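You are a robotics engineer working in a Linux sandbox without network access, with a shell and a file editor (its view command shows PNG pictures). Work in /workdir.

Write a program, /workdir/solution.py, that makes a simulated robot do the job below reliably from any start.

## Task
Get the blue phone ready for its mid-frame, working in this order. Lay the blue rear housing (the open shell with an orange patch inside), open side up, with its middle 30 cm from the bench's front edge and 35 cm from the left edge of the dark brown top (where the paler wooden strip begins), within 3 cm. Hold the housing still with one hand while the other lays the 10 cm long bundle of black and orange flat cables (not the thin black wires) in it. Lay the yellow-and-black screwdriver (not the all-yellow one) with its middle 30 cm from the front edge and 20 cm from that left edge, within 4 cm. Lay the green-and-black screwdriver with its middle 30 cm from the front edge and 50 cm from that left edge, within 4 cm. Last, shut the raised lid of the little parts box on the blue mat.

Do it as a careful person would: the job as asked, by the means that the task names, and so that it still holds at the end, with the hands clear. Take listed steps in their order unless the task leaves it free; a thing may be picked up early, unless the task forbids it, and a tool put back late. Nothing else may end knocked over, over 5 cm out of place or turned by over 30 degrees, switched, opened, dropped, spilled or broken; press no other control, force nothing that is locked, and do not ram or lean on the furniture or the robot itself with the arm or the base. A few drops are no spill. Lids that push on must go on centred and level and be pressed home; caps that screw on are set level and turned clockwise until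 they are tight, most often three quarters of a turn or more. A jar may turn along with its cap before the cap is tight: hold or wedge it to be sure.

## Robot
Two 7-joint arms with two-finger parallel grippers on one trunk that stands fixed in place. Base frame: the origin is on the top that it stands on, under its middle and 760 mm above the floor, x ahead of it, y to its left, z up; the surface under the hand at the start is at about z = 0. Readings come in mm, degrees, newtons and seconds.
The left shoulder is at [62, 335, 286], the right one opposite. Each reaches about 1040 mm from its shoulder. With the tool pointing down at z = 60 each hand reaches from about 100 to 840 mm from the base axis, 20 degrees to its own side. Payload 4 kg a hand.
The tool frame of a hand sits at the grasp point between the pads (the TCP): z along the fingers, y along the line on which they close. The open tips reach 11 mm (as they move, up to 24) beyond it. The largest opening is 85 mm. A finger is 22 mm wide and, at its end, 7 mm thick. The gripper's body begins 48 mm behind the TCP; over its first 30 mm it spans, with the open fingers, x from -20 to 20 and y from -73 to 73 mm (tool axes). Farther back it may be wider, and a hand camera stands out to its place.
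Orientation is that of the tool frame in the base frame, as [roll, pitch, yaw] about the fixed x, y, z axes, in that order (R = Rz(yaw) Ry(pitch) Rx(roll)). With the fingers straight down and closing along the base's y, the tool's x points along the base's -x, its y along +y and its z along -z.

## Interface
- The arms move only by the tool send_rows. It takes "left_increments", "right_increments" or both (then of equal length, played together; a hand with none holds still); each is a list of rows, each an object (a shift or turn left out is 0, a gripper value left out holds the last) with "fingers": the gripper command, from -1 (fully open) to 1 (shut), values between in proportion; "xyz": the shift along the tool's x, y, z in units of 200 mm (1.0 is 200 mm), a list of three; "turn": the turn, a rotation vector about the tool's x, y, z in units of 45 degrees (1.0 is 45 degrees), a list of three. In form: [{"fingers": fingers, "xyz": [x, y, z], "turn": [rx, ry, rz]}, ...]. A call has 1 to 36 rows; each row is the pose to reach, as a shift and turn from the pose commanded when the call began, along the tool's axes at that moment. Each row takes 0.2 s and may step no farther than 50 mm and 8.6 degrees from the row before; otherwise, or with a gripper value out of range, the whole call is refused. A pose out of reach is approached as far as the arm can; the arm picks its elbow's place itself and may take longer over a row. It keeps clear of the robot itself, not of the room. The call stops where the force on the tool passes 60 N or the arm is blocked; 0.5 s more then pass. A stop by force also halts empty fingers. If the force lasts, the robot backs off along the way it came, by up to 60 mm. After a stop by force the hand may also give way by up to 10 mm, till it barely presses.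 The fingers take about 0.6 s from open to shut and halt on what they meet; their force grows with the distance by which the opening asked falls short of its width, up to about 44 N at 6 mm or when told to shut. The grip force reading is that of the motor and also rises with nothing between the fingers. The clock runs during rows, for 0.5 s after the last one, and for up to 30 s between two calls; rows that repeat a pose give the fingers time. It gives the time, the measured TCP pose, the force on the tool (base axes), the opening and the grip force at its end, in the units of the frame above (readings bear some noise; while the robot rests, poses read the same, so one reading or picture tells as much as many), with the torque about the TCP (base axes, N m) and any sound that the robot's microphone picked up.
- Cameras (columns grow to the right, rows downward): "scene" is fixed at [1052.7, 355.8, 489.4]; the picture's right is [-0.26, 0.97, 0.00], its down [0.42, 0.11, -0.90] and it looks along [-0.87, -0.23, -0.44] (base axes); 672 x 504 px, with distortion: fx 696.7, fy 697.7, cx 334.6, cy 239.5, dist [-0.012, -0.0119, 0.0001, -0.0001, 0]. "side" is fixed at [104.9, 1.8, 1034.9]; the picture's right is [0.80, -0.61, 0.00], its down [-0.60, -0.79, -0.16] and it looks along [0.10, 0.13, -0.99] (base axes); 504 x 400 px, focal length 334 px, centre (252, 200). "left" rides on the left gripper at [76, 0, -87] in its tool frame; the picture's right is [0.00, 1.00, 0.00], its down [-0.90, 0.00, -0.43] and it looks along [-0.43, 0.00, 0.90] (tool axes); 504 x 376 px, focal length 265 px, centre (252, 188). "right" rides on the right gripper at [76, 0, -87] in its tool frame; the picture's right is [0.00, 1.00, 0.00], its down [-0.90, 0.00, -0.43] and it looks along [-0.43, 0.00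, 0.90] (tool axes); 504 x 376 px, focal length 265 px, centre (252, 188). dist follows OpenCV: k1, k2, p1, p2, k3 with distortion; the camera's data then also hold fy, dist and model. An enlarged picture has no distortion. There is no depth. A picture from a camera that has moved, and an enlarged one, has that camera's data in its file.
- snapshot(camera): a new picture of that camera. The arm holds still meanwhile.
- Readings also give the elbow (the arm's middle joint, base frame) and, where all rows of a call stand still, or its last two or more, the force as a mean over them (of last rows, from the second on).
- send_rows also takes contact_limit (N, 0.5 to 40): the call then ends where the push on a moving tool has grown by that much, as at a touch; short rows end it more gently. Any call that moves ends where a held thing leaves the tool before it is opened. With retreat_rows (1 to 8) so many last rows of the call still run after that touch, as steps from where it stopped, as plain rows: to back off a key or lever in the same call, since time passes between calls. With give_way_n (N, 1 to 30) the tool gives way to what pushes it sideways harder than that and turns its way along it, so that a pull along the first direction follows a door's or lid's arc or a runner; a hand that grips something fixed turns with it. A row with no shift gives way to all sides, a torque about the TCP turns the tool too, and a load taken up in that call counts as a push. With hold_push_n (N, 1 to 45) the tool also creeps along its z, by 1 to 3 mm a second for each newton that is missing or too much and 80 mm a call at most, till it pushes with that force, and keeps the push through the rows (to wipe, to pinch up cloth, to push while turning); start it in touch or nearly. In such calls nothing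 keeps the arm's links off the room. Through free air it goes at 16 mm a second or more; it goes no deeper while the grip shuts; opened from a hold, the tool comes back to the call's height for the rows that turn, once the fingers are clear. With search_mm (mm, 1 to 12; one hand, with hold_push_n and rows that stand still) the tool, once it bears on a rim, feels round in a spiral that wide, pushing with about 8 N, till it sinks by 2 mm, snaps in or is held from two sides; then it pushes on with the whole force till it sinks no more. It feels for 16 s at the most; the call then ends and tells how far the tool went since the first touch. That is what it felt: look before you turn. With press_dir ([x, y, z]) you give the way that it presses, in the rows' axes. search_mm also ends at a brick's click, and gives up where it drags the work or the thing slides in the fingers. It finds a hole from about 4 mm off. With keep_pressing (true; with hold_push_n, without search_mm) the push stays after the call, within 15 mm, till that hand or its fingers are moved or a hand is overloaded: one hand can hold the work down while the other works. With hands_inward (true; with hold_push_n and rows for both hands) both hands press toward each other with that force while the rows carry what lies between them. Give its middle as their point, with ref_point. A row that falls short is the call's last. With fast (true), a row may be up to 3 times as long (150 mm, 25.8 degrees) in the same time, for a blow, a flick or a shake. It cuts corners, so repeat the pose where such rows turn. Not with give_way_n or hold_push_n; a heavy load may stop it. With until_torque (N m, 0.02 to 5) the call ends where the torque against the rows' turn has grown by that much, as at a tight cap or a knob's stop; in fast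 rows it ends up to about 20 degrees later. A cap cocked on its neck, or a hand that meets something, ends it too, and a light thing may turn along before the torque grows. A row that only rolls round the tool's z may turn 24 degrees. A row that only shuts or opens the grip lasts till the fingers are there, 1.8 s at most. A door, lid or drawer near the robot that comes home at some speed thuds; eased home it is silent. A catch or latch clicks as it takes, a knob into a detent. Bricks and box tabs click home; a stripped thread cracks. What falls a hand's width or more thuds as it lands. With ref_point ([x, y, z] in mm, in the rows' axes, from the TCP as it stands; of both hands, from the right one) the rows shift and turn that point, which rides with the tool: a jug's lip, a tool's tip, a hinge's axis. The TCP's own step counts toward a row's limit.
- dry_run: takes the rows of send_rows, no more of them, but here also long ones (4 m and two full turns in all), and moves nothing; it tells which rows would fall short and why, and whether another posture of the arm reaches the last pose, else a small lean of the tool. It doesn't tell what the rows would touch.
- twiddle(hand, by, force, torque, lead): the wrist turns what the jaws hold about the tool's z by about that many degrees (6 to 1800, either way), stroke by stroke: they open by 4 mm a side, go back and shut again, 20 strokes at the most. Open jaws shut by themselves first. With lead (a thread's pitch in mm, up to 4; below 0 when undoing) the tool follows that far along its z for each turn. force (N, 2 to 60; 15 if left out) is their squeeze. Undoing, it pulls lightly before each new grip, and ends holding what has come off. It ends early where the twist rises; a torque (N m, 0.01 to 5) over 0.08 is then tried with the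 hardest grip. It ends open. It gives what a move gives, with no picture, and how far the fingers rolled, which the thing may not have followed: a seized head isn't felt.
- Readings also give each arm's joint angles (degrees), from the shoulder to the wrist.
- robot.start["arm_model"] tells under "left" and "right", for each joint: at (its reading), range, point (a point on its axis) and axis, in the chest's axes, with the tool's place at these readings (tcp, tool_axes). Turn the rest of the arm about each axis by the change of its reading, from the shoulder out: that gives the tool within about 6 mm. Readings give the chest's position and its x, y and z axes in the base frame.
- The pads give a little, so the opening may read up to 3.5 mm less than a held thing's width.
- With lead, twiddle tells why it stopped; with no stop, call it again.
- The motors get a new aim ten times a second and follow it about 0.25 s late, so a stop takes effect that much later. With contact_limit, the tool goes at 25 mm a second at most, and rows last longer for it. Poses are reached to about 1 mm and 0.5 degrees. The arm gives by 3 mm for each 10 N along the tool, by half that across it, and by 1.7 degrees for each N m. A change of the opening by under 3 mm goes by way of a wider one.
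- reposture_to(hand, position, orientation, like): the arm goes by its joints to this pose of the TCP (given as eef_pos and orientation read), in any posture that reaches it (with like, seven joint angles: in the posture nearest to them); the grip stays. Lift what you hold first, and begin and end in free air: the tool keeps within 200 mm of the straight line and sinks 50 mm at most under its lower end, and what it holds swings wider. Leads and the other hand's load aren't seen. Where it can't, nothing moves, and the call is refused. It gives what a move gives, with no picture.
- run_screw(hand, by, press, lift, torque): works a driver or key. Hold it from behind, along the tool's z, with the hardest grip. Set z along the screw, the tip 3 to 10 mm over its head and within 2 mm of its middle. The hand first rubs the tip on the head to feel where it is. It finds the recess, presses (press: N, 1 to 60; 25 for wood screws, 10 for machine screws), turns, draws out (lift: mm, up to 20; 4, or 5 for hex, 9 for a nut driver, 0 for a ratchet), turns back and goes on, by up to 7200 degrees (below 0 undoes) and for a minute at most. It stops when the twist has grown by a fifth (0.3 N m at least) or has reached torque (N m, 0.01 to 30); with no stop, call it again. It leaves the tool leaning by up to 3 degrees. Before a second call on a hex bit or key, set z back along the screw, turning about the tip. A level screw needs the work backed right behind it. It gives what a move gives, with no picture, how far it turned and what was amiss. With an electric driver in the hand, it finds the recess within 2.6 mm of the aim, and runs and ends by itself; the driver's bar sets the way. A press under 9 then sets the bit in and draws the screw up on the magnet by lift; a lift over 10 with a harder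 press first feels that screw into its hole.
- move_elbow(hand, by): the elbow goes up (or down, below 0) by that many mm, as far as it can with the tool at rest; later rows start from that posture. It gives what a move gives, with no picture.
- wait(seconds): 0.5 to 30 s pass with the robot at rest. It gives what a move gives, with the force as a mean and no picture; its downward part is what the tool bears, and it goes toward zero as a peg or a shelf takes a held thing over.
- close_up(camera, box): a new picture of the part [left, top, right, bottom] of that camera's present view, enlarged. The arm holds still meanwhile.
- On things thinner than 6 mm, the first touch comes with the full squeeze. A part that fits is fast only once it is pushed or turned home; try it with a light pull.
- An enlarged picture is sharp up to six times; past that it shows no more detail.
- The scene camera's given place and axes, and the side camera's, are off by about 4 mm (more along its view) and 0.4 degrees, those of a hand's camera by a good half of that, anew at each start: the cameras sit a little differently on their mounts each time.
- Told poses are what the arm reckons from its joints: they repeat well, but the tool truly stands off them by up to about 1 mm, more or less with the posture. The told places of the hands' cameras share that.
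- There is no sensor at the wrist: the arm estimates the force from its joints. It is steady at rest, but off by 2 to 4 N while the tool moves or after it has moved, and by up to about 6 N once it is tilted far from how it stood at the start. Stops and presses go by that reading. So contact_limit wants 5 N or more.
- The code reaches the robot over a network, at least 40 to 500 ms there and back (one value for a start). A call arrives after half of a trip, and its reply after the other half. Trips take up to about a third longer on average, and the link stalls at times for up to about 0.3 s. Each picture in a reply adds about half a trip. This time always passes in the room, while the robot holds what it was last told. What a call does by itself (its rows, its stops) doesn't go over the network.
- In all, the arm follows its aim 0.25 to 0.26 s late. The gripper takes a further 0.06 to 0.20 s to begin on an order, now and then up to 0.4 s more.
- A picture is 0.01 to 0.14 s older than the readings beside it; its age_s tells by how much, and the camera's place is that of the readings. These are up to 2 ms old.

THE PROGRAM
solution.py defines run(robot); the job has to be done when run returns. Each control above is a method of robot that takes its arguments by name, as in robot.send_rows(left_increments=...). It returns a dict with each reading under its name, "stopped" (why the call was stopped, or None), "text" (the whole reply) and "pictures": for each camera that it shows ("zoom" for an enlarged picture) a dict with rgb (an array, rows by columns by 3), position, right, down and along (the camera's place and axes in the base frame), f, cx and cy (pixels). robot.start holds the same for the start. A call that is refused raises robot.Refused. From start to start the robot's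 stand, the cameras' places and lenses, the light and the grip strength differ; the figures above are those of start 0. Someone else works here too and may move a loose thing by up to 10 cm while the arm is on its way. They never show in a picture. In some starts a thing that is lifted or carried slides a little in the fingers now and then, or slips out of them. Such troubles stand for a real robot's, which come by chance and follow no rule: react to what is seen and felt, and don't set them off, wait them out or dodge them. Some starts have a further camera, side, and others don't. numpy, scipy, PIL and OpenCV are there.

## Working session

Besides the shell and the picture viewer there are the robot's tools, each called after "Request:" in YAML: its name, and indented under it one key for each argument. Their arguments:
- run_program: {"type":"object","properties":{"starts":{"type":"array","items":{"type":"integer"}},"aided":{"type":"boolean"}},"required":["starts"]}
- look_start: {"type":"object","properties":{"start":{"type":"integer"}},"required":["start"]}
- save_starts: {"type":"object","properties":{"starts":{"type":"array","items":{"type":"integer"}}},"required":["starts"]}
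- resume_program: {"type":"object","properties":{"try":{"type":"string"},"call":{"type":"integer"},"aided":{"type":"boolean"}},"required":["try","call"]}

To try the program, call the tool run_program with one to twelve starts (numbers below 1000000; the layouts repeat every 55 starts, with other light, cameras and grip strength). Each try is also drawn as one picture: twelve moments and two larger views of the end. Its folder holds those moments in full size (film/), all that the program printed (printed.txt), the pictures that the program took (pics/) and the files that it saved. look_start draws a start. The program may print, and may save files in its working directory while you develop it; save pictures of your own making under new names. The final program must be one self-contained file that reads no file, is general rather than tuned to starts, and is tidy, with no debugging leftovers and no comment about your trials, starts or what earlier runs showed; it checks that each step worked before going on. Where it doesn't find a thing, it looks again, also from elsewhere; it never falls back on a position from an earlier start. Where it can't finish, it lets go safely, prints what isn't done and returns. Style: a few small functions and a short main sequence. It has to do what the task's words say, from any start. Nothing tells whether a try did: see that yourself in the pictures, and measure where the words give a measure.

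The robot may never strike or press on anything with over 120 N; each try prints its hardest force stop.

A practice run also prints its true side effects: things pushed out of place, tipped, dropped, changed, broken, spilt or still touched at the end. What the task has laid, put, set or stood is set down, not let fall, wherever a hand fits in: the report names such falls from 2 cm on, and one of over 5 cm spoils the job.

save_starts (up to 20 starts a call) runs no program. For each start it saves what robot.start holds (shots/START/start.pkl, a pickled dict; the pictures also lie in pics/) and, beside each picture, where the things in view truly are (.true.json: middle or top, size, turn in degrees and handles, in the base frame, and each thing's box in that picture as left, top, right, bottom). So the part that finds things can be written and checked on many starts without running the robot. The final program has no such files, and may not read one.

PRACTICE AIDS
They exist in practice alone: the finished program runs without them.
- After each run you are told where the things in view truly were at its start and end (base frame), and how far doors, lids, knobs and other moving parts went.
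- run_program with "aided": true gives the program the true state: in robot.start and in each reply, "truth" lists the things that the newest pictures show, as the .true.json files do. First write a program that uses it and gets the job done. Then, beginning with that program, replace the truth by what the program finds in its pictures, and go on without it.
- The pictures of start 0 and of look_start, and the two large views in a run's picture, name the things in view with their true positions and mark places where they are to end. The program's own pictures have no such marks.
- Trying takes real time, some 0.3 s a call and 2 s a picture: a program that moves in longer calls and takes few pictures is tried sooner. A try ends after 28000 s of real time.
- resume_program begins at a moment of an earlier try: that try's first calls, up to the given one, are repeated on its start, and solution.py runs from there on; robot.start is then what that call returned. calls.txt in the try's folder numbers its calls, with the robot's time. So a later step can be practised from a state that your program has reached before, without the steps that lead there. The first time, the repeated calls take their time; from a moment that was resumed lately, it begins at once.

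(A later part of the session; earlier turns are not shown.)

```bash
cd /workdir && ls . dev runs && cat dev/p1_head.py dev/p2_aided.py dev/p3_hand.py
```

```text
.:
dev
pics
runs
shots
solution.py
start0
v

dev:
base.py
e1.py
e2.py
e3.py
kin.py
mont.py
p1_head.py
p2_aided.py
p3_hand.py
p4_job.py
p9_log.py
rect.py
tab.py

runs:
003_start0
004_start0
005_start0
006_start0
006_start1
006_start2
007_start0
007_start1
"""Prepares the blue phone for its mid-frame with two arms and their hand cameras.

Lengths are in mm and angles in degrees, in the robot's base frame. A thing's pose is (x, y, z, yaw).
A hand's heading is the direction in which its camera stands out from the fingers; its lean is the
horizontal vector that tells which way, and by how many degrees, the wrist leans from upright.
"""
from dataclasses import dataclass
from itertools import product

import cv2
import numpy as np
from scipy.spatial.transform import Rotation

UP = np.array([0.0, 0.0, 1.0])
UPRIGHT = np.zeros(3)


class Upset(Exception):
    """A step did not go as meant and has to be begun again."""


def wrap(angle):
    return (angle + 180.0) % 360.0 - 180.0


def unit(angle):
    return np.array([np.cos(np.radians(angle)), np.sin(np.radians(angle)), 0.0])


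def bearing(vector):
    return np.degrees(np.arctan2(vector[1], vector[0]))


def flat(vector):
    return np.array([vector[0], vector[1], 0.0])


def distance(a, b):
    return np.linalg.norm(flat(a) - flat(b))


@dataclass
class Thing:
    name: str
    opening: float
    width: tuple
    grips: tuple
    side: float = 0.0
    gap: float = 1.0
    pose: np.ndarray = None


HOUSING = Thing("blue rear housing", 85, (70, 79), (-32, -16, 0, 16, 32))
CABLES = Thing("flex cable bundle", 44, (12, 36), (0, 8, -8), side=7)
YELLOW = Thing("yellow precision screwdriver", 38, (10, 22), (-14, -22, -6), gap=2.5)
GREEN = Thing("green precision screwdriver", 38, (10, 22), (-14, -22, -6), gap=2.5)
LID = Thing("left mat lid", 0, (), ())


def match(picture, thing):
    for t in LOG.truth:
        if t["name"] == thing.name:
            pose = np.array([t["pivot"][0], t["centre"][1], 12, 0] if thing is LID else t["centre"] + [t["yaw"]], float)
            if thing is LID and t["now"] < 100:
                return None
            d = pose[:3] - picture["position"]
            u, v = (picture["f"] * d @ picture[k] / (d @ picture["along"]) for k in ("right", "down"))
            if abs(u) < 230 and -170 < v < 150:
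                return pose


def clutter(picture, thing, pose, along):
    return 0.01 * thing.grips.index(along)


def calibrate(hand):
    hand.jaws(0)
    hand.look()
    hand.jaws(85)


def find_bench(left, right):
    left.move([300, 470, 270], 10, 10 * unit(10))
    left.look()
    right.move([150, -140, 330], 0, 25 * unit(0))
    right.look()
    top = [t for t in LOG.truth0 if t["name"] == "repair bench"][0]["top"]
    return lambda depth, across: np.array([top[0] - 354 + depth, top[1] + 642 - across, 0.0])


# ---------------------------------------------------------------- moving

WRIST = 310.0                  # from the grasp point back to the wrist
REACH = (270.0, 705.0)         # comfortable distance from shoulder to wrist
TRAVEL = 110.0                 # an empty hand at this height clears all that lies on the mat


def attitude(heading, lean):
    tilt = Rotation.from_rotvec(np.cross(UP, lean), degrees=True)
    return tilt * Rotation.from_euler("xz", [180, heading], degrees=True)


def tip_reach(opening):
    """How far the fingertips stand out beyond the grasp point."""
    return 24.0 - 13.0 * (min(opening, 85.0) / 85.0) ** 2.6


class Hand:
    def __init__(self, robot, side):
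        self.robot, self.side = robot, side
        self.sign = 1 if side == "left" else -1
        self.shoulder = np.add(robot.start["arm_model"][side]["point"][1], robot.start["chest position"])
        self.fingers = -1.0
        self.camera_error = 0.0
        self.load = None
        self.read(robot.start)

    def read(self, reply):
        self.pos = np.array(reply[self.side + "_eef_pos"], float)
        self.rot = Rotation.from_euler("xyz", reply[self.side + "_orientation"], degrees=True)
        self.opening = reply[self.side + "_gripper_width"]
        back = -self.rot.apply(UP)
        self.lean = unit(bearing(back)) * np.degrees(np.arccos(min(1.0, back[2])))
        heading = bearing((attitude(0, UPRIGHT) * attitude(0, self.lean).inv() * self.rot).apply([1, 0, 0]))
        guess = bearing(self.wrist(self.pos, self.lean)) - self.sign * reply[self.side + "_joint angles"][6]
        self.heading = guess + wrap(heading - guess)

    def wrist(self, pos, lean):
        """The wrist's place as seen from the shoulder."""
        return pos - WRIST * attitude(0, lean).apply(UP) - self.shoulder

    def eased(self, pos, lean):
        """The lean nearest to the given one that keeps the wrist within reach."""
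        outward = unit(bearing(self.wrist(pos, lean)))
        for _ in range(80):
            reach = np.linalg.norm(self.wrist(pos, lean))
            if REACH[0] <= reach <= REACH[1]:
                break
            lean = lean + outward * (0.5 if reach < REACH[0] else -0.5)
        return lean

    def follow(self, poses, **options):
        """Goes through (position, rotation) pairs; tells whether a touch ended the way."""
        for first in range(0, len(poses), 20):
            back = self.rot.inv()
            rows = [{"fingers": self.fingers,
                     "xyz": (back.apply(pos - self.pos) / 200).tolist(),
                     "turn": ((back * rot).as_rotvec(degrees=True) / 45).tolist()}
                    for pos, rot in poses[first:first + 20]]
            reply = self.robot.send_rows(**{self.side + "_increments": rows}, **options)
            self.read(reply)
            if reply["stopped"] and "as much as was asked" in reply["stopped"]:
                return True
            if reply["stopped"]:
                raise Upset(reply["stopped"])
        return False

    def move(self, pos, heading, lean=UPRIGHT):
        """Goes straight through free air, rolling the way round that the last joint allows."""
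        pos = np.array(pos, float)
        lean = self.eased(pos, lean)
        ahead = bearing(self.wrist(pos, lean))
        turn = ahead + wrap(heading - ahead) - self.heading
        count = 1 + int(max(np.linalg.norm(pos - self.pos) / 30, (abs(turn) + np.linalg.norm(lean - self.lean)) / 5))
        poses = []
        for t in np.linspace(0, 1, count + 1)[1:]:
            at = self.pos + t * (pos - self.pos)
            poses.append((at, attitude(self.heading + t * turn, self.eased(at, self.lean + t * (lean - self.lean)))))
        self.follow(poses + poses[-1:])
        if np.linalg.norm(self.pos - pos) > 6 or (self.rot.inv() * poses[-1][1]).magnitude() > 0.07:
            raise Upset(f"the {self.side} hand can't reach {pos.round()}")

    def slide(self, pos, step=20.0, **options):
        """Goes straight to pos without turning."""
        count = int(np.linalg.norm(pos - self.pos) / step) + 1
        return self.follow([(at, self.rot) for at in np.linspace(self.pos, pos, count + 1)[1:]], **options)

    def rise(self, height):
        if self.pos[2] < height - 3:
            self.slide(flat(self.pos) + height * UP)

    def touch_down(self, place):
        """Sinks slowly toward place until the fingers or their load bear on something."""
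        tilt = np.radians(np.linalg.norm(self.lean))
        lowest = tip_reach(self.opening) * np.cos(tilt) + 11 * np.sin(tilt)
        if not self.slide(flat(place) + (lowest - 4) * UP, step=1.5, contact_limit=6):
            raise Upset("felt nothing under the hand")
        return self.pos[2] - lowest

    def jaws(self, opening):
        self.fingers = float(np.clip(1 - opening / 42.5, -1, 1))
        self.follow([(self.pos, self.rot)] * 4)

    def look(self):
        picture = dict(self.robot.snapshot(camera=self.side)["pictures"][self.side], opening=self.opening)
        picture["position"] = picture["position"] - self.rot.apply([0, self.camera_error, 0])
        return picture

    def park(self):
        self.rise(TRAVEL)
        self.move([380, 530, 300] if self.side == "left" else [300, -170, 300], 30)
```

```bash
cd /workdir && cat dev/p4_job.py dev/p9_log.py dev/mont.py dev/rect.py
```

```text
# ---------------------------------------------------------------- picking and laying

HOUSING_YAW = -15.0            # lays the housing so that the two hands can share it
VIEWS = [(430, 200, 230), (570, 200, 230), (290, 130, 230), (430, 20, 230), (570, 20, 230),
         (430, 340, 230), (570, 340, 230), (200, -20, 230), (230, 200, 230)]


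def see(hand, thing, place, heading=0.0):
    """Looks for the thing from above place and notes where it lies."""
    hand.rise(TRAVEL)
    hand.move(place, heading)
    pose = match(hand.look(), thing)
    if pose is not None:
        thing.pose = pose
    return pose


def find(hand, thing):
    """Looks where the thing was last seen, then all over the bench."""
    last = [] if thing.pose is None else [flat(thing.pose) + 170 * UP]
    for place in last + VIEWS:
        if see(hand, thing, place) is not None:
            return thing.pose
    raise Upset(f"can't see the {thing.name}")


def strain(hand, pos, heading, lean):
    """How awkward a pose is for the arm."""
    wrist = hand.wrist(pos, lean)
    reach = np.linalg.norm(wrist)
    roll = abs(wrap(heading - bearing(wrist)))
    return 2 * max(0, REACH[0] - reach, reach - REACH[1]) + max(0, roll - 130) + 0.02 * roll + np.linalg.norm(lean)


def grip_point(thing, pose, along):
    return flat(pose) + along * unit(pose[3]) + thing.side * unit(pose[3] + 90)


def line_up(hand, thing, choice):
    """Brings the open fingers just over the thing, looking again until it stays put."""
    pose, along, height = find(hand, thing), thing.grips[0], TRAVEL
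    for _ in range(7):
        spot = grip_point(thing, pose, along)
        heading, pitch = min(product((pose[3], pose[3] + 180), (0, 8, -8, 16, -16, 24, -24)),
                             key=lambda way: strain(hand, spot + 25 * UP, way[0], way[1] * unit(way[0])))
        hand.rise(height)
        hand.move(spot + height * UP, heading, pitch * unit(heading))
        picture = hand.look()
        seen = match(picture, thing)
        if seen is None:
            pose, height = find(hand, thing), TRAVEL
            continue
        shift, turn = distance(seen, pose), abs(wrap(seen[3] - pose[3]))
        pose = thing.pose = seen
        if height < TRAVEL and shift < 5 and turn < 4:
            return grip_point(thing, pose, along), along, pitch
        if height == TRAVEL and shift < 25 and turn < 25:
            ranked = sorted(thing.grips, key=lambda grip: clutter(picture, thing, pose, grip))
            along, height = ranked[choice % len(ranked)], tip_reach(thing.opening) + 32
            hand.jaws(thing.opening)
        else:
            height = TRAVEL
    raise Upset(f"can't line up with the {thing.name}")


def close_on(hand, thing, spot):
    """Feels for what the thing lies on, shuts the fingers just above that and checks the width."""
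    hand.slide(spot + (hand.pos[2] - 8) * UP)
    hand.touch_down(spot)
    growth = (tip_reach(np.mean(thing.width)) - tip_reach(hand.opening)) * -hand.rot.apply(UP)[2]
    hand.slide(spot + (hand.pos[2] + growth + thing.gap) * UP)
    hand.jaws(0)
    hand.load = thing
    check_grip(hand)


def check_grip(hand):
    if not hand.load.width[0] <= hand.opening <= hand.load.width[1]:
        raise Upset(f"the fingers don't hold the {hand.load.name}")


def pick(hand, thing, choice):
    """Lifts the thing; returns the grasp point as seen from its middle, along and across the hand, and the pitch."""
    spot, along, pitch = line_up(hand, thing, choice)
    close_on(hand, thing, spot)
    offset = spot - flat(thing.pose)
    hand.slide(hand.pos + 36 * UP, step=10)
    check_grip(hand)
    return offset @ unit(hand.heading), offset @ unit(hand.heading + 90), pitch


def release(hand):
    thing, hand.load = hand.load, None
    hand.jaws(max(thing.opening, hand.opening))
    hand.rise(TRAVEL)


def put(hand, goal, heading, grip, roll=0.0):
    """Carries the load low to goal, sets it down and lets go."""
    along, across, pitch = grip
    spot = goal + along * unit(heading) + across * unit(heading + 90)
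    hand.move(spot + hand.pos[2] * UP, heading, pitch * unit(heading) + roll * unit(heading + 90))
    check_grip(hand)
    hand.load.pose = np.append(goal, heading)
    hand.slide(spot + (tip_reach(hand.opening) + 18) * UP)
    hand.touch_down(spot)
    release(hand)


def lay(hand, thing, goal, heading, choice, roll=0.0):
    put(hand, goal, heading, pick(hand, thing, choice), roll)


def let_go(hand):
    """Sets down whatever the hand still holds, where it is, and draws back."""
    try:
        if hand.load is not None and hand.opening > 5:
            hand.touch_down(hand.pos)
    except Upset as trouble:
        print(trouble)
    if hand.load is not None:
        release(hand)
    hand.park()


# ---------------------------------------------------------------- the steps

def lies_at(hand, thing, goal, within):
    hand.jaws(85)
    pose = see(hand, thing, goal + [30, -20, 150])
    return pose is not None and distance(pose, goal) < within


def lay_housing(right, goal, choice):
    lay(right, HOUSING, goal, HOUSING_YAW, choice)
    if not lies_at(right, HOUSING, goal, 15):
        raise Upset("the housing is not at its place")


def hold_housing(right, goal):
    """Grips the housing by its far end, leaning well away from it."""
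    pose = HOUSING.pose
    for height in (90, 45):
        axis = unit(HOUSING_YAW + wrap(2 * (pose[3] - HOUSING_YAW)) / 2)
        right.move(flat(pose) + 70 * axis + height * UP, bearing(-axis), 45 * axis)
        pose = match(right.look(), HOUSING)
        if pose is None or distance(pose, HOUSING.pose) > 10:
            raise Upset("the housing has moved")
        HOUSING.pose = pose
    close_on(right, HOUSING, flat(pose) + 70 * axis)
    return axis


def lay_cables(left, right, goal, choice):
    axis = unit(HOUSING_YAW)
    right.move(goal + 200 * axis + [0, -100, 200], bearing(-axis) - 20, 30 * axis)
    grip = pick(left, CABLES, choice)
    axis = hold_housing(right, goal)
    middle, aside = flat(HOUSING.pose) - 10 * axis, np.cross(UP, axis)
    height = left.pos[2] * UP
    left.move(middle + 140 * axis + 190 * aside + height, bearing(-axis) + 70)
    left.move(middle + 100 * aside + height, bearing(-axis) + 20)
    put(left, middle, bearing(-axis), grip)
    left.move(middle + 100 * aside + 200 * UP, bearing(-axis) + 40)
    match(right.look(), CABLES)
    left.park()
    release(right)
    if not lies_at(right, CABLES, goal, 30):
        raise Upset("the cables are not in the housing")


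def lay_screwdriver(right, thing, goal, choice):
    lay(right, thing, goal, 0.0, choice, roll=-10.0 if thing is YELLOW else 0.0)
    if not lies_at(right, thing, goal, 22):
        raise Upset(f"the {thing.name} is not at its place")


def shut_lid(left, right, choice):
    right.park()
    find(left, LID)
    hinge = see(left, LID, flat(LID.pose) + 140 * UP)
    back = unit(hinge[3])

    def pusher(angle):
        cos, sin = unit(angle)[:2]
        out, up = (-57 * cos, 57 * sin - 12) if angle > 90 else (-45 * cos, 45 * sin + 2 * cos)
        return hinge[:3] + (out + 11 + 2 * sin) * back + (up + 24) * UP

    left.jaws(0)
    left.move(pusher(142) + 16 * back + 50 * UP, hinge[3])
    left.slide(pusher(142) + 16 * back, contact_limit=8)
    left.follow([(pusher(angle), left.rot) for angle in range(142, 8, -4)], contact_limit=12)
    left.slide(left.pos - 20 * UP, step=1, contact_limit=6)
    left.look()
    left.slide(left.pos - 8 * UP, step=0.5, contact_limit=12)
    left.look()
    left.rise(TRAVEL)
    left.jaws(85)
    see(left, LID, flat(LID.pose) + 140 * UP)


def run(robot):
    left, right = Hand(robot, "left"), Hand(robot, "right")
    for hand in (left, right):
        hand.rise(270)
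        hand.park()
        calibrate(hand)
    place = find_bench(left, right)
    left.park()
    steps = [("housing", lambda choice: lay_housing(right, place(300, 350), choice)),
             ("cables", lambda choice: lay_cables(left, right, place(300, 350), choice)),
             ("yellow", lambda choice: lay_screwdriver(right, YELLOW, place(300, 200), choice)),
             ("green", lambda choice: lay_screwdriver(right, GREEN, place(300, 500), choice)),
             ("lid", lambda choice: shut_lid(left, right, choice))]
    for name, step in steps:
        for choice in range(4):
            try:
                step(choice)
                break
            except Upset as trouble:
                print("UPSET", name, trouble)
                let_go(left)
                let_go(right)
    left.park()


# ---- development logging
import builtins, pickle
_log = []


def print(*a):
    _log.append(" ".join(str(x) for x in a))
    if not isinstance(a[0], int) and not str(a[0]).startswith("   "):
        builtins.print(*a)


class Logged:
    def __init__(self):
        self.truth = self.truth0 = None
        self.n = 0
        self.known = {}

    def bind(self, robot):
        self.robot, self.start, self.Refused = robot, robot.start, robot.Refused
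        self.truth = self.truth0 = robot.start.get("truth")
        self.shots = []
        return self

    def note(self, out):
        if "truth" in out and out["pictures"]:
            self.truth = out["truth"]
            for t in self.truth:
                if t["name"] in ("blue rear housing", "flex cable bundle", "yellow precision screwdriver", "green precision screwdriver", "left mat lid"):
                    now = (t["centre"], t.get("yaw", t.get("now")), t.get("tilt"))
                    old = self.known.get(t["name"])
                    if old is None or np.abs(np.subtract(now[0], old[0])).max() > 1.5 or abs(now[1] - old[1]) > 0.4 + (t.get("now") is None):
                        print("      truth", t["name"], *now)
                        self.known[t["name"]] = now

    def __getattr__(self, name):
        def call(**kw):
            self.n += 1
            out = getattr(self.robot, name)(**kw)
            if name in ("snapshot", "close_up"):
                side = kw["camera"]
                print(self.n, name, side)
                keep = {k: v for k, v in out.items() if k != "text"}
                keep["pictures"] = {c: dict(p, rgb=cv2.imencode(".png", p["rgb"])[1]) for c, p in out["pictures"].items()}
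                keep["call"], keep["camera"], keep["state"] = self.n, side, getattr(self, "state", None)
                self.shots.append(keep)
            else:
                self.state = {k: v for k, v in out.items() if k not in ("text", "pictures", "truth")}
                side = kw.get("hand") or ("left" if "left_increments" in kw else "right")
                extra = [l[:150] for l in out["text"].split("\n") if not l.startswith(("left_", "right_", "chest", "clock")) and "joints allow" not in l]
                extra = ["touch" if "as much as was asked" in e else e for e in extra]
                print(self.n, f"{out['clock']:.0f}s", side[0].upper(), out[side + "_eef_pos"], np.round(out[side + "_orientation"]).astype(int).tolist(), "F", np.round(out[side + "_force"]).astype(int).tolist(),
                      "w", out[side + "_gripper_width"], "q", np.round(out[side + "_joint angles"]).astype(int).tolist(), *extra)
            self.note(out)
            return out
        return call


LOG = Logged()
_run = run


def run(robot):
    try:
        _run(LOG.bind(robot))
    finally:
        open("log.txt", "w").write("\n".join(_log) + "\n")
        pickle.dump({"shots": LOG.shots, "truth0": LOG.truth0}, open("shots.pkl", "wb"))
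import cv2,numpy as np,sys
def mont(paths,out,cols=3,w=504,h=376):
    ims=[]
    for p in paths:
        i=cv2.imread(p) if isinstance(p,str) else p
        s=min(w/i.shape[1],h/i.shape[0]); i=cv2.resize(i,None,fx=s,fy=s,interpolation=cv2.INTER_AREA if s<1 else cv2.INTER_CUBIC)
        c=np.zeros((h,w,3),np.uint8); c[:i.shape[0],:i.shape[1]]=i[:h,:w]
        if isinstance(p,str): cv2.putText(c,p.split('/')[-1][:-4],(3,14),0,0.5,(0,255,255),1)
        ims.append(c)
    while len(ims)%cols: ims.append(np.zeros((h,w,3),np.uint8))
    cv2.imwrite(out,np.vstack([np.hstack(ims[i:i+cols]) for i in range(0,len(ims),cols)]))
if __name__=='__main__':
    d=sys.argv[1]; mont([f'{d}/pics/{n}.png' for n in sys.argv[2:]],'/workdir/v/a.png')
import cv2,numpy as np,json
def load(p):
    d=json.load(open(p+'.json')); d={k:np.array(v) if isinstance(v,list) else v for k,v in d.items()}
    d['rgb']=cv2.imread(p+'.png')[...,::-1].copy(); return d
def rect(pic,c,yaw,L,W,res,zf=None):
    a,b=np.meshgrid(np.arange(-L,L,res),np.arange(W,-W,-res))
    t=np.radians(yaw); z=c[2]+0*a if zf is None else zf(a,b)
    P=np.stack([c[0]+a*np.cos(t)-b*np.sin(t),c[1]+a*np.sin(t)+b*np.cos(t),z],-1)-pic['position']
    d=P@pic['along']
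    u=pic['cx']+pic['f']*(P@pic['right'])/d-.5; v=pic['cy']+pic['f']*(P@pic['down'])/d-.5
    return cv2.remap(pic['rgb'],u.astype('f4'),v.astype('f4'),cv2.INTER_CUBIC)[...,::-1].copy()
def grid(im,L,W,res):
    for a in range(-int(L)//10*10,int(L)+1,10):
        x=int((a+L)/res); cv2.line(im,(x,0),(x,6),(255,255,255),1); cv2.putText(im,str(a),(x-10,18),0,.35,(255,255,255))
        for b in range(-int(W)//10*10,int(W)+1,10):
            cv2.circle(im,(x,int((W-b)/res)),1,(255,0,255),-1)
    for b in range(-int(W)//10*10,int(W)+1,10): cv2.putText(im,str(b),(0,int((W-b)/res)+4),0,.35,(255,255,255))
    return im
if __name__=='__main__':
    r=.22
    A=grid(rect(load('runs/003_start0/pics/005_zoom'),(326,290,13),48,85,45,r,lambda a,b:13+a*.07),85,45,r)
    B=grid(rect(load('runs/003_start0/pics/008_zoom'),(518,222,13),93,85,45,r),85,45,r)
    C=grid(rect(load('runs/005_start0/pics/007_zoom'),(371,165,11),-156,85,22,r),85,22,r)
    D=grid(rect(load('runs/005_start0/pics/036_zoom'),(375,121,11),-6,85,22,r),85,22,r)
    E=grid(rect(load('runs/005_start0/pics/067_zoom'),(547,85,12),0,85,45,r,lambda a,b:12+np.maximum(a,0)*.781),85,45,r)
    F=grid(rect(load('runs/004_start0/pics/103_left'),(133,122,9),158,85,45,r),85,45,r)
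    cv2.imwrite('v/a.png',np.vstack([np.hstack([A,B]),np.hstack([C,D]),np.hstack([E,F])]))
```

Request:
run_program:
  starts: [2,3,4,5,8,11]
  aided: true

```text
start 2: the program ran to its end; ended at 419 s after 214 calls; force stops 0; side effects: none; picture: runs/008_start2/film.png
truly, at the start (base frame, mm): blue rear housing middle [376.0, 240.0, 10.0], turned 48.0 degrees; repair bench top [244.0, -233.0, 0.0], turned -90.0 degrees; flex cable bundle middle [568.0, 172.0, 12.0], turned 93.0 degrees; yellow precision screwdriver middle [421.0, 115.0, 10.0], turned -156.0 degrees; green precision screwdriver middle [425.0, 71.0, 10.0], turned -6.0 degrees; left mat lid middle [619.0, 35.0, 29.0], turned to 142.0 degrees (shut 0.0, open 142.0); alcohol spray bottle trigger middle [560.0, -264.0, 180.0], turned to -0.0 degrees (shut 0.0, open 20.0); small shield can middle [539.0, 446.0, 28.0], turned -48.0 degrees; small shield can middle [551.0, 449.0, 28.0], turned -24.0 degrees; rusty vibration motor middle [546.0, 434.0, 30.0], turned -163.0 degrees; earpiece speaker middle [567.0, 418.0, 33.0], turned -19.0 degrees; small shield can middle [549.0, 423.0, 28.0], turned -78.0 degrees; earpiece speaker middle [565.0, 420.0, 29.0], turned -29.0 degrees; beige rag middle [448.0, -76.0, 10.0], its own corners [[363.0, -41.0, 3.0], [399.0, -153.0, 2.0], [524.0, -105.0, 6.0], [502.0, -3.0, 8.0]], 73% lying open; round speaker magnet middle [552.0, 435.0, 14.0], turned -88.0 degrees; dark grey phone middle [420.0, -16.0, 9.0], turned 13.0 degrees
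truly, at the end (base frame, mm): blue rear housing middle [191.0, 59.0, 4.0], turned -16.0 degrees; repair bench top [244.0, -233.0, 0.0], turned -90.0 degrees; flex cable bundle middle [563.0, 170.0, 12.0], turned 85.0 degrees; yellow precision screwdriver middle [191.0, 213.0, 8.0], turned -180.0 degrees; green precision screwdriver middle [190.0, -90.0, 8.0], turned 0.0 degrees; left mat lid middle [569.0, 35.0, 12.0], turned to -0.0 degrees (shut 0.0, open 142.0); dark rubber block middle [303.0, 602.0, 119.0], turned -89.0 degrees; black wallet middle [272.0, 555.0, 122.0], turned -86.0 degrees; long tweezers middle [324.0, 682.0, 116.0], turned -94.0 degrees; glue carton middle [306.0, 555.0, 67.0], turned -88.0 degrees; swab carton middle [309.0, 597.0, 67.0], turned -95.0 degrees; yellow basket middle [302.0, 607.0, 65.0], turned -92.0 degrees; amber tape roll middle [278.0, 556.0, 48.0], turned -90.0 degrees; opened black phone middle [418.0, 557.0, 26.0], turned 8.0 degrees; black back cover middle [422.0, 553.0, 20.0], turned 3.0 degrees; pink and blue toothbrush middle [415.0, 458.0, 13.0], turned 3.0 degrees
truly, parts that move: left mat lid turns from 0 (shut) to 142 (open) degrees: 142 at the start, -0 to 142 on the way, -0 at the end; alcohol spray bottle trigger turns from 0 (shut) to 20 (open) degrees: -0 at the start, -0 to -0 on the way, -0 at the end; middle mat lid turns from 0 (shut) to 142 (open) degrees: -0 at the start, -0 to -0 on the way, -0 at the end
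UPSET cables felt nothing under the hand
UPSET cables felt nothing under the hand
UPSET cables felt nothing under the hand
UPSET cables felt nothing under the hand

start 3: the program ran to its end; ended at 300 s after 154 calls; force stops 0; side effects: none; picture: runs/008_start3/film.png
truly, at the start (base frame, mm): blue rear housing middle [326.0, 290.0, 10.0], turned 48.0 degrees; repair bench top [194.0, -183.0, 0.0], turned -90.0 degrees; flex cable bundle middle [518.0, 222.0, 12.0], turned 93.0 degrees; yellow precision screwdriver middle [371.0, 165.0, 10.0], turned -156.0 degrees; green precision screwdriver middle [375.0, 121.0, 10.0], turned -6.0 degrees; left mat lid middle [569.0, 85.0, 29.0], turned to 142.0 degrees (shut 0.0, open 142.0); small shield can middle [501.0, 499.0, 28.0], turned -24.0 degrees; rusty vibration motor middle [496.0, 484.0, 30.0], turned -163.0 degrees; small shield can middle [489.0, 496.0, 28.0], turned -48.0 degrees; earpiece speaker middle [517.0, 468.0, 33.0], turned -19.0 degrees; earpiece speaker middle [515.0, 470.0, 29.0], turned -29.0 degrees; small shield can middle [499.0, 473.0, 28.0], turned -78.0 degrees; round speaker magnet middle [502.0, 485.0, 14.0], turned -88.0 degrees; white phone frame middle [526.0, 617.0, 21.0], turned 15.0 degrees; solder wire spool middle [525.0, 430.0, 14.0], turned -138.0 degrees; teal phone body middle [517.0, 687.0, 39.0], turned 5.0 degrees
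truly, at the end (base frame, mm): blue rear housing middle [139.0, 110.0, 4.0], turned -15.0 degrees; repair bench top [194.0, -183.0, 0.0], turned -90.0 degrees; flex cable bundle middle [130.0, 114.0, 8.0], turned -16.0 degrees; yellow precision screwdriver middle [140.0, 265.0, 8.0], turned -179.0 degrees; green precision screwdriver middle [140.0, -41.0, 8.0], turned 0.0 degrees; left mat lid middle [519.0, 85.0, 12.0], turned to -0.0 degrees (shut 0.0, open 142.0); alcohol spray bottle trigger middle [510.0, -214.0, 180.0], turned to -0.0 degrees (shut 0.0, open 20.0); black wallet middle [222.0, 605.0, 122.0], turned -86.0 degrees; dark rubber block middle [253.0, 652.0, 119.0], turned -89.0 degrees; glue carton middle [256.0, 605.0, 67.0], turned -88.0 degrees; opened black phone middle [368.0, 607.0, 26.0], turned 8.0 degrees; long tweezers middle [274.0, 732.0, 116.0], turned -94.0 degrees; swab carton middle [259.0, 647.0, 67.0], turned -95.0 degrees; black back cover middle [372.0, 603.0, 20.0], turned 3.0 degrees; pink and blue toothbrush middle [365.0, 508.0, 13.0], turned 3.0 degrees; yellow basket middle [252.0, 657.0, 65.0], turned -92.0 degrees
truly, parts that move: left mat lid turns from 0 (shut) to 142 (open) degrees: 142 at the start, -0 to 142 on the way, -0 at the end; alcohol spray bottle trigger turns from 0 (shut) to 20 (open) degrees: -0 at the start, -0 to -0 on the way, -0 at the end; hot plate power button slides from 0 (shut) to 2 (open) mm: -0 at the start, -0 to -0 on the way, -0 at the end; middle mat lid turns from 0 (shut) to 142 (open) degrees: -0 at the start, -0 to -0 on the way, -0 at the end
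UPSET housing stopped in row 9 (right hand): the held thing left the tool; the commanded pose is now the measured one

start 4: the program crashed; ended at 214 s after 110 calls; force stops 0; side effects: none; picture: runs/008_start4/film.png
truly, at the start (base frame, mm): blue rear housing middle [426.0, 240.0, 10.0], turned 48.0 degrees; repair bench top [294.0, -233.0, 0.0], turned -90.0 degrees; flex cable bundle middle [618.0, 172.0, 12.0], turned 93.0 degrees; yellow precision screwdriver middle [471.0, 115.0, 10.0], turned -156.0 degrees; green precision screwdriver middle [475.0, 71.0, 10.0], turned -6.0 degrees; left mat lid middle [669.0, 35.0, 29.0], turned to 142.0 degrees (shut 0.0, open 142.0); beige rag middle [498.0, -76.0, 10.0], its own corners [[413.0, -41.0, 3.0], [449.0, -153.0, 2.0], [574.0, -105.0, 6.0], [552.0, -3.0, 8.0]], 73% lying open; teal main board middle [462.0, 390.0, 12.0], turned 0.0 degrees; dark grey phone middle [470.0, -16.0, 9.0], turned 13.0 degrees; magnifying glass middle [471.0, 428.0, 6.0], turned 177.0 degrees; copper-shielded board middle [457.0, 368.0, 6.0], turned 10.0 degrees; flux syringe middle [529.0, 341.0, 12.0], turned -88.0 degrees; green circuit board middle [443.0, 390.0, 6.0], turned 20.0 degrees; brown wick carton middle [535.0, 387.0, 7.0], turned 14.0 degrees; pink and blue toothbrush middle [465.0, 457.0, 13.0], turned 2.0 degrees; black backing sheet middle [504.0, 412.0, 1.0], turned 6.0 degrees
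truly, at the end (base frame, mm): blue rear housing middle [240.0, 59.0, 4.0], turned -15.0 degrees; repair bench top [294.0, -233.0, 0.0], turned -90.0 degrees; flex cable bundle middle [229.0, 63.0, 8.0], turned -18.0 degrees; yellow precision screwdriver middle [227.0, 342.0, 8.0], turned -146.0 degrees; green precision screwdriver middle [475.0, 71.0, 10.0], turned -6.0 degrees; left mat lid middle [669.0, 35.0, 29.0], turned to 142.0 degrees (shut 0.0, open 142.0); yellow tester screwdriver middle [408.0, 121.0, 9.0], turned 40.0 degrees; black wallet middle [322.0, 555.0, 122.0], turned -86.0 degrees; dark rubber block middle [353.0, 602.0, 119.0], turned -89.0 degrees; yellow chip holder middle [361.0, 399.0, 4.0], turned 96.0 degrees; dark blue circuit board middle [421.0, 364.0, 4.0], turned 49.0 degrees; long tweezers middle [374.0, 682.0, 116.0], turned -94.0 degrees; black SIM tray middle [461.0, 130.0, 3.0], turned 118.0 degrees; glue carton middle [356.0, 555.0, 67.0], turned -88.0 degrees; olive circuit board middle [454.0, 325.0, 4.0], turned 18.0 degrees; swab carton middle [359.0, 597.0, 67.0], turned -95.0 degrees
truly, parts that move: left mat lid turns from 0 (shut) to 142 (open) degrees: 142 at the start, 142 to 142 on the way, 142 at the end; alcohol spray bottle trigger turns from 0 (shut) to 20 (open) degrees: -0 at the start, -0 to -0 on the way, -0 at the end
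UPSET housing stopped in row 10 (right hand): the held thing left the tool; the commanded pose is now the measured one
UPSET yellow the fingers don't hold the yellow precision screwdriver
Traceback (most recent call last):
  File "solution.py", line 421, in run
    step(choice)
    ~~~~^^^^^^^^
  File "solution.py", line 415, in <lambda>
    ("yellow", lambda choice: lay_screwdriver(right, YELLOW, place(300, 200), choice)),
                              ~~~~~~~~~~~~~~~^^^^^^^^^^^^^^^^^^^^^^^^^^^^^^^^^^^^^^^^
  File "solution.py", line 376, in lay_screwdriver
    lay(right, thing, goal, 0.0, choice, roll=-10.0 if thing is YELLOW else 0.0)
    ~~~^^^^^^^^^^^^^^^^^^^^^^^^^^^^^^^^^^^^^^^^^^^^^^^^^^^^^^^^^^^^^^^^^^^^^^^^^
  File "solution.py", line 314, in lay
    put(hand, goal, heading, pick(hand, thing, choice), roll)
    ~~~^^^^^^^^^^^^^^^^^^^^^^^^^^^^^^^^^^^^^^^^^^^^^^^^^^^^^^
  File "solution.py", line 306, in put
    check_grip(hand)
    ~~~~~~~~~~^^^^^^
  File "solution.py", line 282, in check_grip
    raise Upset(f"the fingers don't hold the {hand.load.name}")
<run_path>.Upset: the fingers don't hold the yellow precision screwdriver

During handling of the above exception, another exception occurred:

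Traceback (most recent call last):
  File "solution.py", line 493, in run
    _run(LOG.bind(robot))
    ~~~~^^^^^^^^^^^^^^^^^
  File "solution.py", line 425, in run
    let_go(left)
    ~~~~~~^^^^^^
  File "solution.py", line 326, in let_go
    hand.park()
    ~~~~~~~~~^^
  File "solution.py", line 201, in park
    self.move([380, 530, 300] if self.side == "left" else [300, -170, 300], 30)
    ~~~~~~~~~^^^^^^^^^^^^^^^^^^^^^^^^^^^^^^^^^^^^^^^^^^^^^^^^^^^^^^^^^^^^^^^^^^
  File "solution.py", line 169, in move
    self.follow(poses + poses[-1:])
    ~~~~~~~~~~~^^^^^^^^^^^^^^^^^^^^
  File "solution.py", line 155, in follow
    raise Upset(reply["stopped"])
<run_path>.Upset: stopped in row 1 (right hand): the held thing left the tool; the commanded pose is now the measured one

start 5: the program ran to its end; ended at 248 s after 140 calls; force stops 0; side effects: none; picture: runs/008_start5/film.png
truly, at the start (base frame, mm): blue rear housing middle [376.0, 240.0, 10.0], turned 48.0 degrees; repair bench top [244.0, -233.0, 0.0], turned -90.0 degrees; flex cable bundle middle [568.0, 172.0, 12.0], turned 93.0 degrees; yellow precision screwdriver middle [421.0, 115.0, 10.0], turned -156.0 degrees; green precision screwdriver middle [425.0, 71.0, 10.0], turned -6.0 degrees; left mat lid middle [619.0, 35.0, 29.0], turned to 142.0 degrees (shut 0.0, open 142.0); alcohol spray bottle trigger middle [560.0, -264.0, 180.0], turned to -0.0 degrees (shut 0.0, open 20.0); flux syringe middle [479.0, 341.0, 12.0], turned -88.0 degrees; syringe cap middle [528.0, 350.0, 12.0], turned -90.0 degrees; brown flex board middle [480.0, 312.0, 4.0], turned 60.0 degrees; long blue charging board middle [499.0, 289.0, 5.0], turned 95.0 degrees; grey SIM reader board middle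 [488.0, 288.0, 5.0], turned -39.0 degrees; tiny green sensor board middle [490.0, 298.0, 3.0], turned 104.0 degrees; grey toothbrush middle [498.0, 371.0, 5.0], turned 18.0 degrees; long green charging board middle [512.0, 281.0, 7.0], turned 102.0 degrees; brown wick carton middle [485.0, 387.0, 7.0], turned 14.0 degrees
truly, at the end (base frame, mm): blue rear housing middle [190.0, 60.0, 4.0], turned -15.0 degrees; repair bench top [244.0, -233.0, 0.0], turned -90.0 degrees; flex cable bundle middle [181.0, 63.0, 8.0], turned -18.0 degrees; yellow precision screwdriver middle [191.0, 214.0, 8.0], turned -180.0 degrees; green precision screwdriver middle [189.0, -91.0, 8.0], turned 0.0 degrees; left mat lid middle [569.0, 35.0, 12.0], turned to -0.0 degrees (shut 0.0, open 142.0); black wallet middle [272.0, 555.0, 122.0], turned -86.0 degrees; dark rubber block middle [303.0, 602.0, 119.0], turned -89.0 degrees; long tweezers middle [324.0, 682.0, 116.0], turned -94.0 degrees; glue carton middle [306.0, 555.0, 67.0], turned -88.0 degrees; swab carton middle [309.0, 597.0, 67.0], turned -95.0 degrees; yellow basket middle [302.0, 607.0, 65.0], turned -92.0 degrees; amber tape roll middle [278.0, 556.0, 48.0], turned -90.0 degrees; opened black phone middle [418.0, 557.0, 26.0], turned 8.0 degrees; black back cover middle [422.0, 553.0, 20.0], turned 3.0 degrees; pink and blue toothbrush middle [415.0, 458.0, 13.0], turned 3.0 degrees
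truly, parts that move: left mat lid turns from 0 (shut) to 142 (open) degrees: 142 at the start, -0 to 142 on the way, -0 at the end; alcohol spray bottle trigger turns from 0 (shut) to 20 (open) degrees: -0 at the start, -0 to -0 on the way, -0 at the end; middle mat lid turns from 0 (shut) to 142 (open) degrees: -0 at the start, -0 to -0 on the way, -0 at the end

start 8: the program ran to its end; ended at 246 s after 138 calls; force stops 0; side effects: none; picture: runs/008_start8/film.png
truly, at the start (base frame, mm): blue rear housing middle [376.0, 240.0, 10.0], turned 48.0 degrees; repair bench top [244.0, -232.0, 0.0], turned -90.0 degrees; flex cable bundle middle [568.0, 172.0, 12.0], turned 93.0 degrees; yellow precision screwdriver middle [421.0, 115.0, 10.0], turned -156.0 degrees; green precision screwdriver middle [425.0, 71.0, 10.0], turned -6.0 degrees; left mat lid middle [619.0, 35.0, 29.0], turned to 142.0 degrees (shut 0.0, open 142.0); alcohol spray bottle trigger middle [560.0, -264.0, 180.0], turned to -0.0 degrees (shut 0.0, open 20.0); teal main board middle [412.0, 390.0, 12.0], turned 0.0 degrees; small shield can middle [549.0, 423.0, 28.0], turned -78.0 degrees; small shield can middle [539.0, 446.0, 28.0], turned -48.0 degrees; flux syringe middle [479.0, 341.0, 12.0], turned -88.0 degrees; rusty vibration motor middle [546.0, 434.0, 30.0], turned -163.0 degrees; brown wick carton middle [485.0, 387.0, 7.0], turned 14.0 degrees; magnifying glass middle [421.0, 429.0, 6.0], turned 177.0 degrees; earpiece speaker middle [566.0, 418.0, 33.0], turned -19.0 degrees; copper-shielded board middle [407.0, 368.0, 6.0], turned 10.0 degrees
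truly, at the end (base frame, mm): blue rear housing middle [191.0, 61.0, 4.0], turned -16.0 degrees; repair bench top [244.0, -232.0, 0.0], turned -90.0 degrees; flex cable bundle middle [180.0, 64.0, 8.0], turned -20.0 degrees; yellow precision screwdriver middle [190.0, 214.0, 8.0], turned 180.0 degrees; green precision screwdriver middle [189.0, -90.0, 8.0], turned 0.0 degrees; left mat lid middle [569.0, 35.0, 13.0], turned to 2.3 degrees (shut 0.0, open 142.0); black wallet middle [272.0, 555.0, 122.0], turned -86.0 degrees; dark rubber block middle [303.0, 602.0, 119.0], turned -89.0 degrees; long tweezers middle [324.0, 682.0, 116.0], turned -94.0 degrees; glue carton middle [306.0, 555.0, 67.0], turned -88.0 degrees; swab carton middle [309.0, 597.0, 67.0], turned -94.0 degrees; yellow basket middle [302.0, 607.0, 65.0], turned -92.0 degrees; amber tape roll middle [278.0, 556.0, 48.0], turned -90.0 degrees; opened black phone middle [418.0, 557.0, 26.0], turned 9.0 degrees; black back cover middle [422.0, 553.0, 20.0], turned 3.0 degrees; pink and blue toothbrush middle [415.0, 458.0, 13.0], turned 3.0 degrees
truly, parts that move: left mat lid turns from 0 (shut) to 142 (open) degrees: 142 at the start, 2.2 to 142 on the way, 2.3 at the end; alcohol spray bottle trigger turns from 0 (shut) to 20 (open) degrees: -0 at the start, -0 to -0 on the way, -0 at the end; middle mat lid turns from 0 (shut) to 142 (open) degrees: -0 at the start, -0 to -0 on the way, -0 at the end

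start 11: the program ran to its end; ended at 288 s after 139 calls; force stops 0; side effects: none; picture: runs/008_start11/film.png
truly, at the start (base frame, mm): blue rear housing middle [376.0, 240.0, 10.0], turned 48.0 degrees; repair bench top [244.0, -233.0, 0.0], turned -90.0 degrees; flex cable bundle middle [568.0, 172.0, 12.0], turned 93.0 degrees; yellow precision screwdriver middle [421.0, 115.0, 10.0], turned -156.0 degrees; green precision screwdriver middle [425.0, 71.0, 10.0], turned -6.0 degrees; left mat lid middle [619.0, 35.0, 29.0], turned to 142.0 degrees (shut 0.0, open 142.0); dark grey phone middle [420.0, -16.0, 9.0], turned 13.0 degrees; beige rag middle [448.0, -76.0, 10.0], its own corners [[363.0, -41.0, 3.0], [399.0, -153.0, 2.0], [524.0, -105.0, 6.0], [502.0, -3.0, 8.0]], 73% lying open; green lens cloth middle [499.0, -36.0, 4.0], its own corners [[470.0, -3.0, 3.0], [478.0, -72.0, 4.0], [480.0, -77.0, 5.0], [469.0, -8.0, 4.0]], 56% lying open; long black SIM tray middle [482.0, 34.0, 3.0], turned -45.0 degrees; black sensor piece middle [460.0, 48.0, 3.0], turned 36.0 degrees; pink SIM tray middle [532.0, -29.0, 3.0], turned -95.0 degrees; small steel clip middle [469.0, 57.0, 4.0], turned 133.0 degrees; thin grey flex strip middle [420.0, 50.0, 3.0], turned -16.0 degrees; middle mat lid middle [569.0, -11.0, 12.0], turned to -0.0 degrees (shut 0.0, open 142.0); right mat lid middle [569.0, -56.0, 12.0], turned to -0.0 degrees (shut 0.0, open 142.0)
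truly, at the end (base frame, mm): blue rear housing middle [190.0, 59.0, 4.0], turned -16.0 degrees; repair bench top [244.0, -233.0, 0.0], turned -90.0 degrees; flex cable bundle middle [180.0, 62.0, 8.0], turned -18.0 degrees; yellow precision screwdriver middle [191.0, 214.0, 8.0], turned -180.0 degrees; green precision screwdriver middle [190.0, -90.0, 8.0], turned 0.0 degrees; left mat lid middle [569.0, 35.0, 12.0], turned to -0.0 degrees (shut 0.0, open 142.0); dark rubber block middle [303.0, 602.0, 119.0], turned -89.0 degrees; black wallet middle [272.0, 555.0, 122.0], turned -86.0 degrees; long tweezers middle [324.0, 682.0, 116.0], turned -94.0 degrees; glue carton middle [306.0, 555.0, 67.0], turned -88.0 degrees; swab carton middle [309.0, 597.0, 67.0], turned -95.0 degrees; yellow basket middle [302.0, 607.0, 65.0], turned -92.0 degrees; opened black phone middle [418.0, 557.0, 26.0], turned 8.0 degrees; black back cover middle [422.0, 553.0, 20.0], turned 3.0 degrees; pink and blue toothbrush middle [415.0, 458.0, 13.0], turned 3.0 degrees; black phone chassis middle [419.0, 659.0, 33.0], turned 7.0 degrees
truly, parts that move: left mat lid turns from 0 (shut) to 142 (open) degrees: 142 at the start, -0 to 142 on the way, -0 at the end; middle mat lid turns from 0 (shut) to 142 (open) degrees: -0 at the start, -0 to -0 on the way, -0 at the end; right mat lid turns from 0 (shut) to 142 (open) degrees: -0 at the start, -0 to -0 on the way, -0 at the end; alcohol spray bottle trigger turns from 0 (shut) to 20 (open) degrees: -0 at the start, -0 to -0 on the way, -0 at the end
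```

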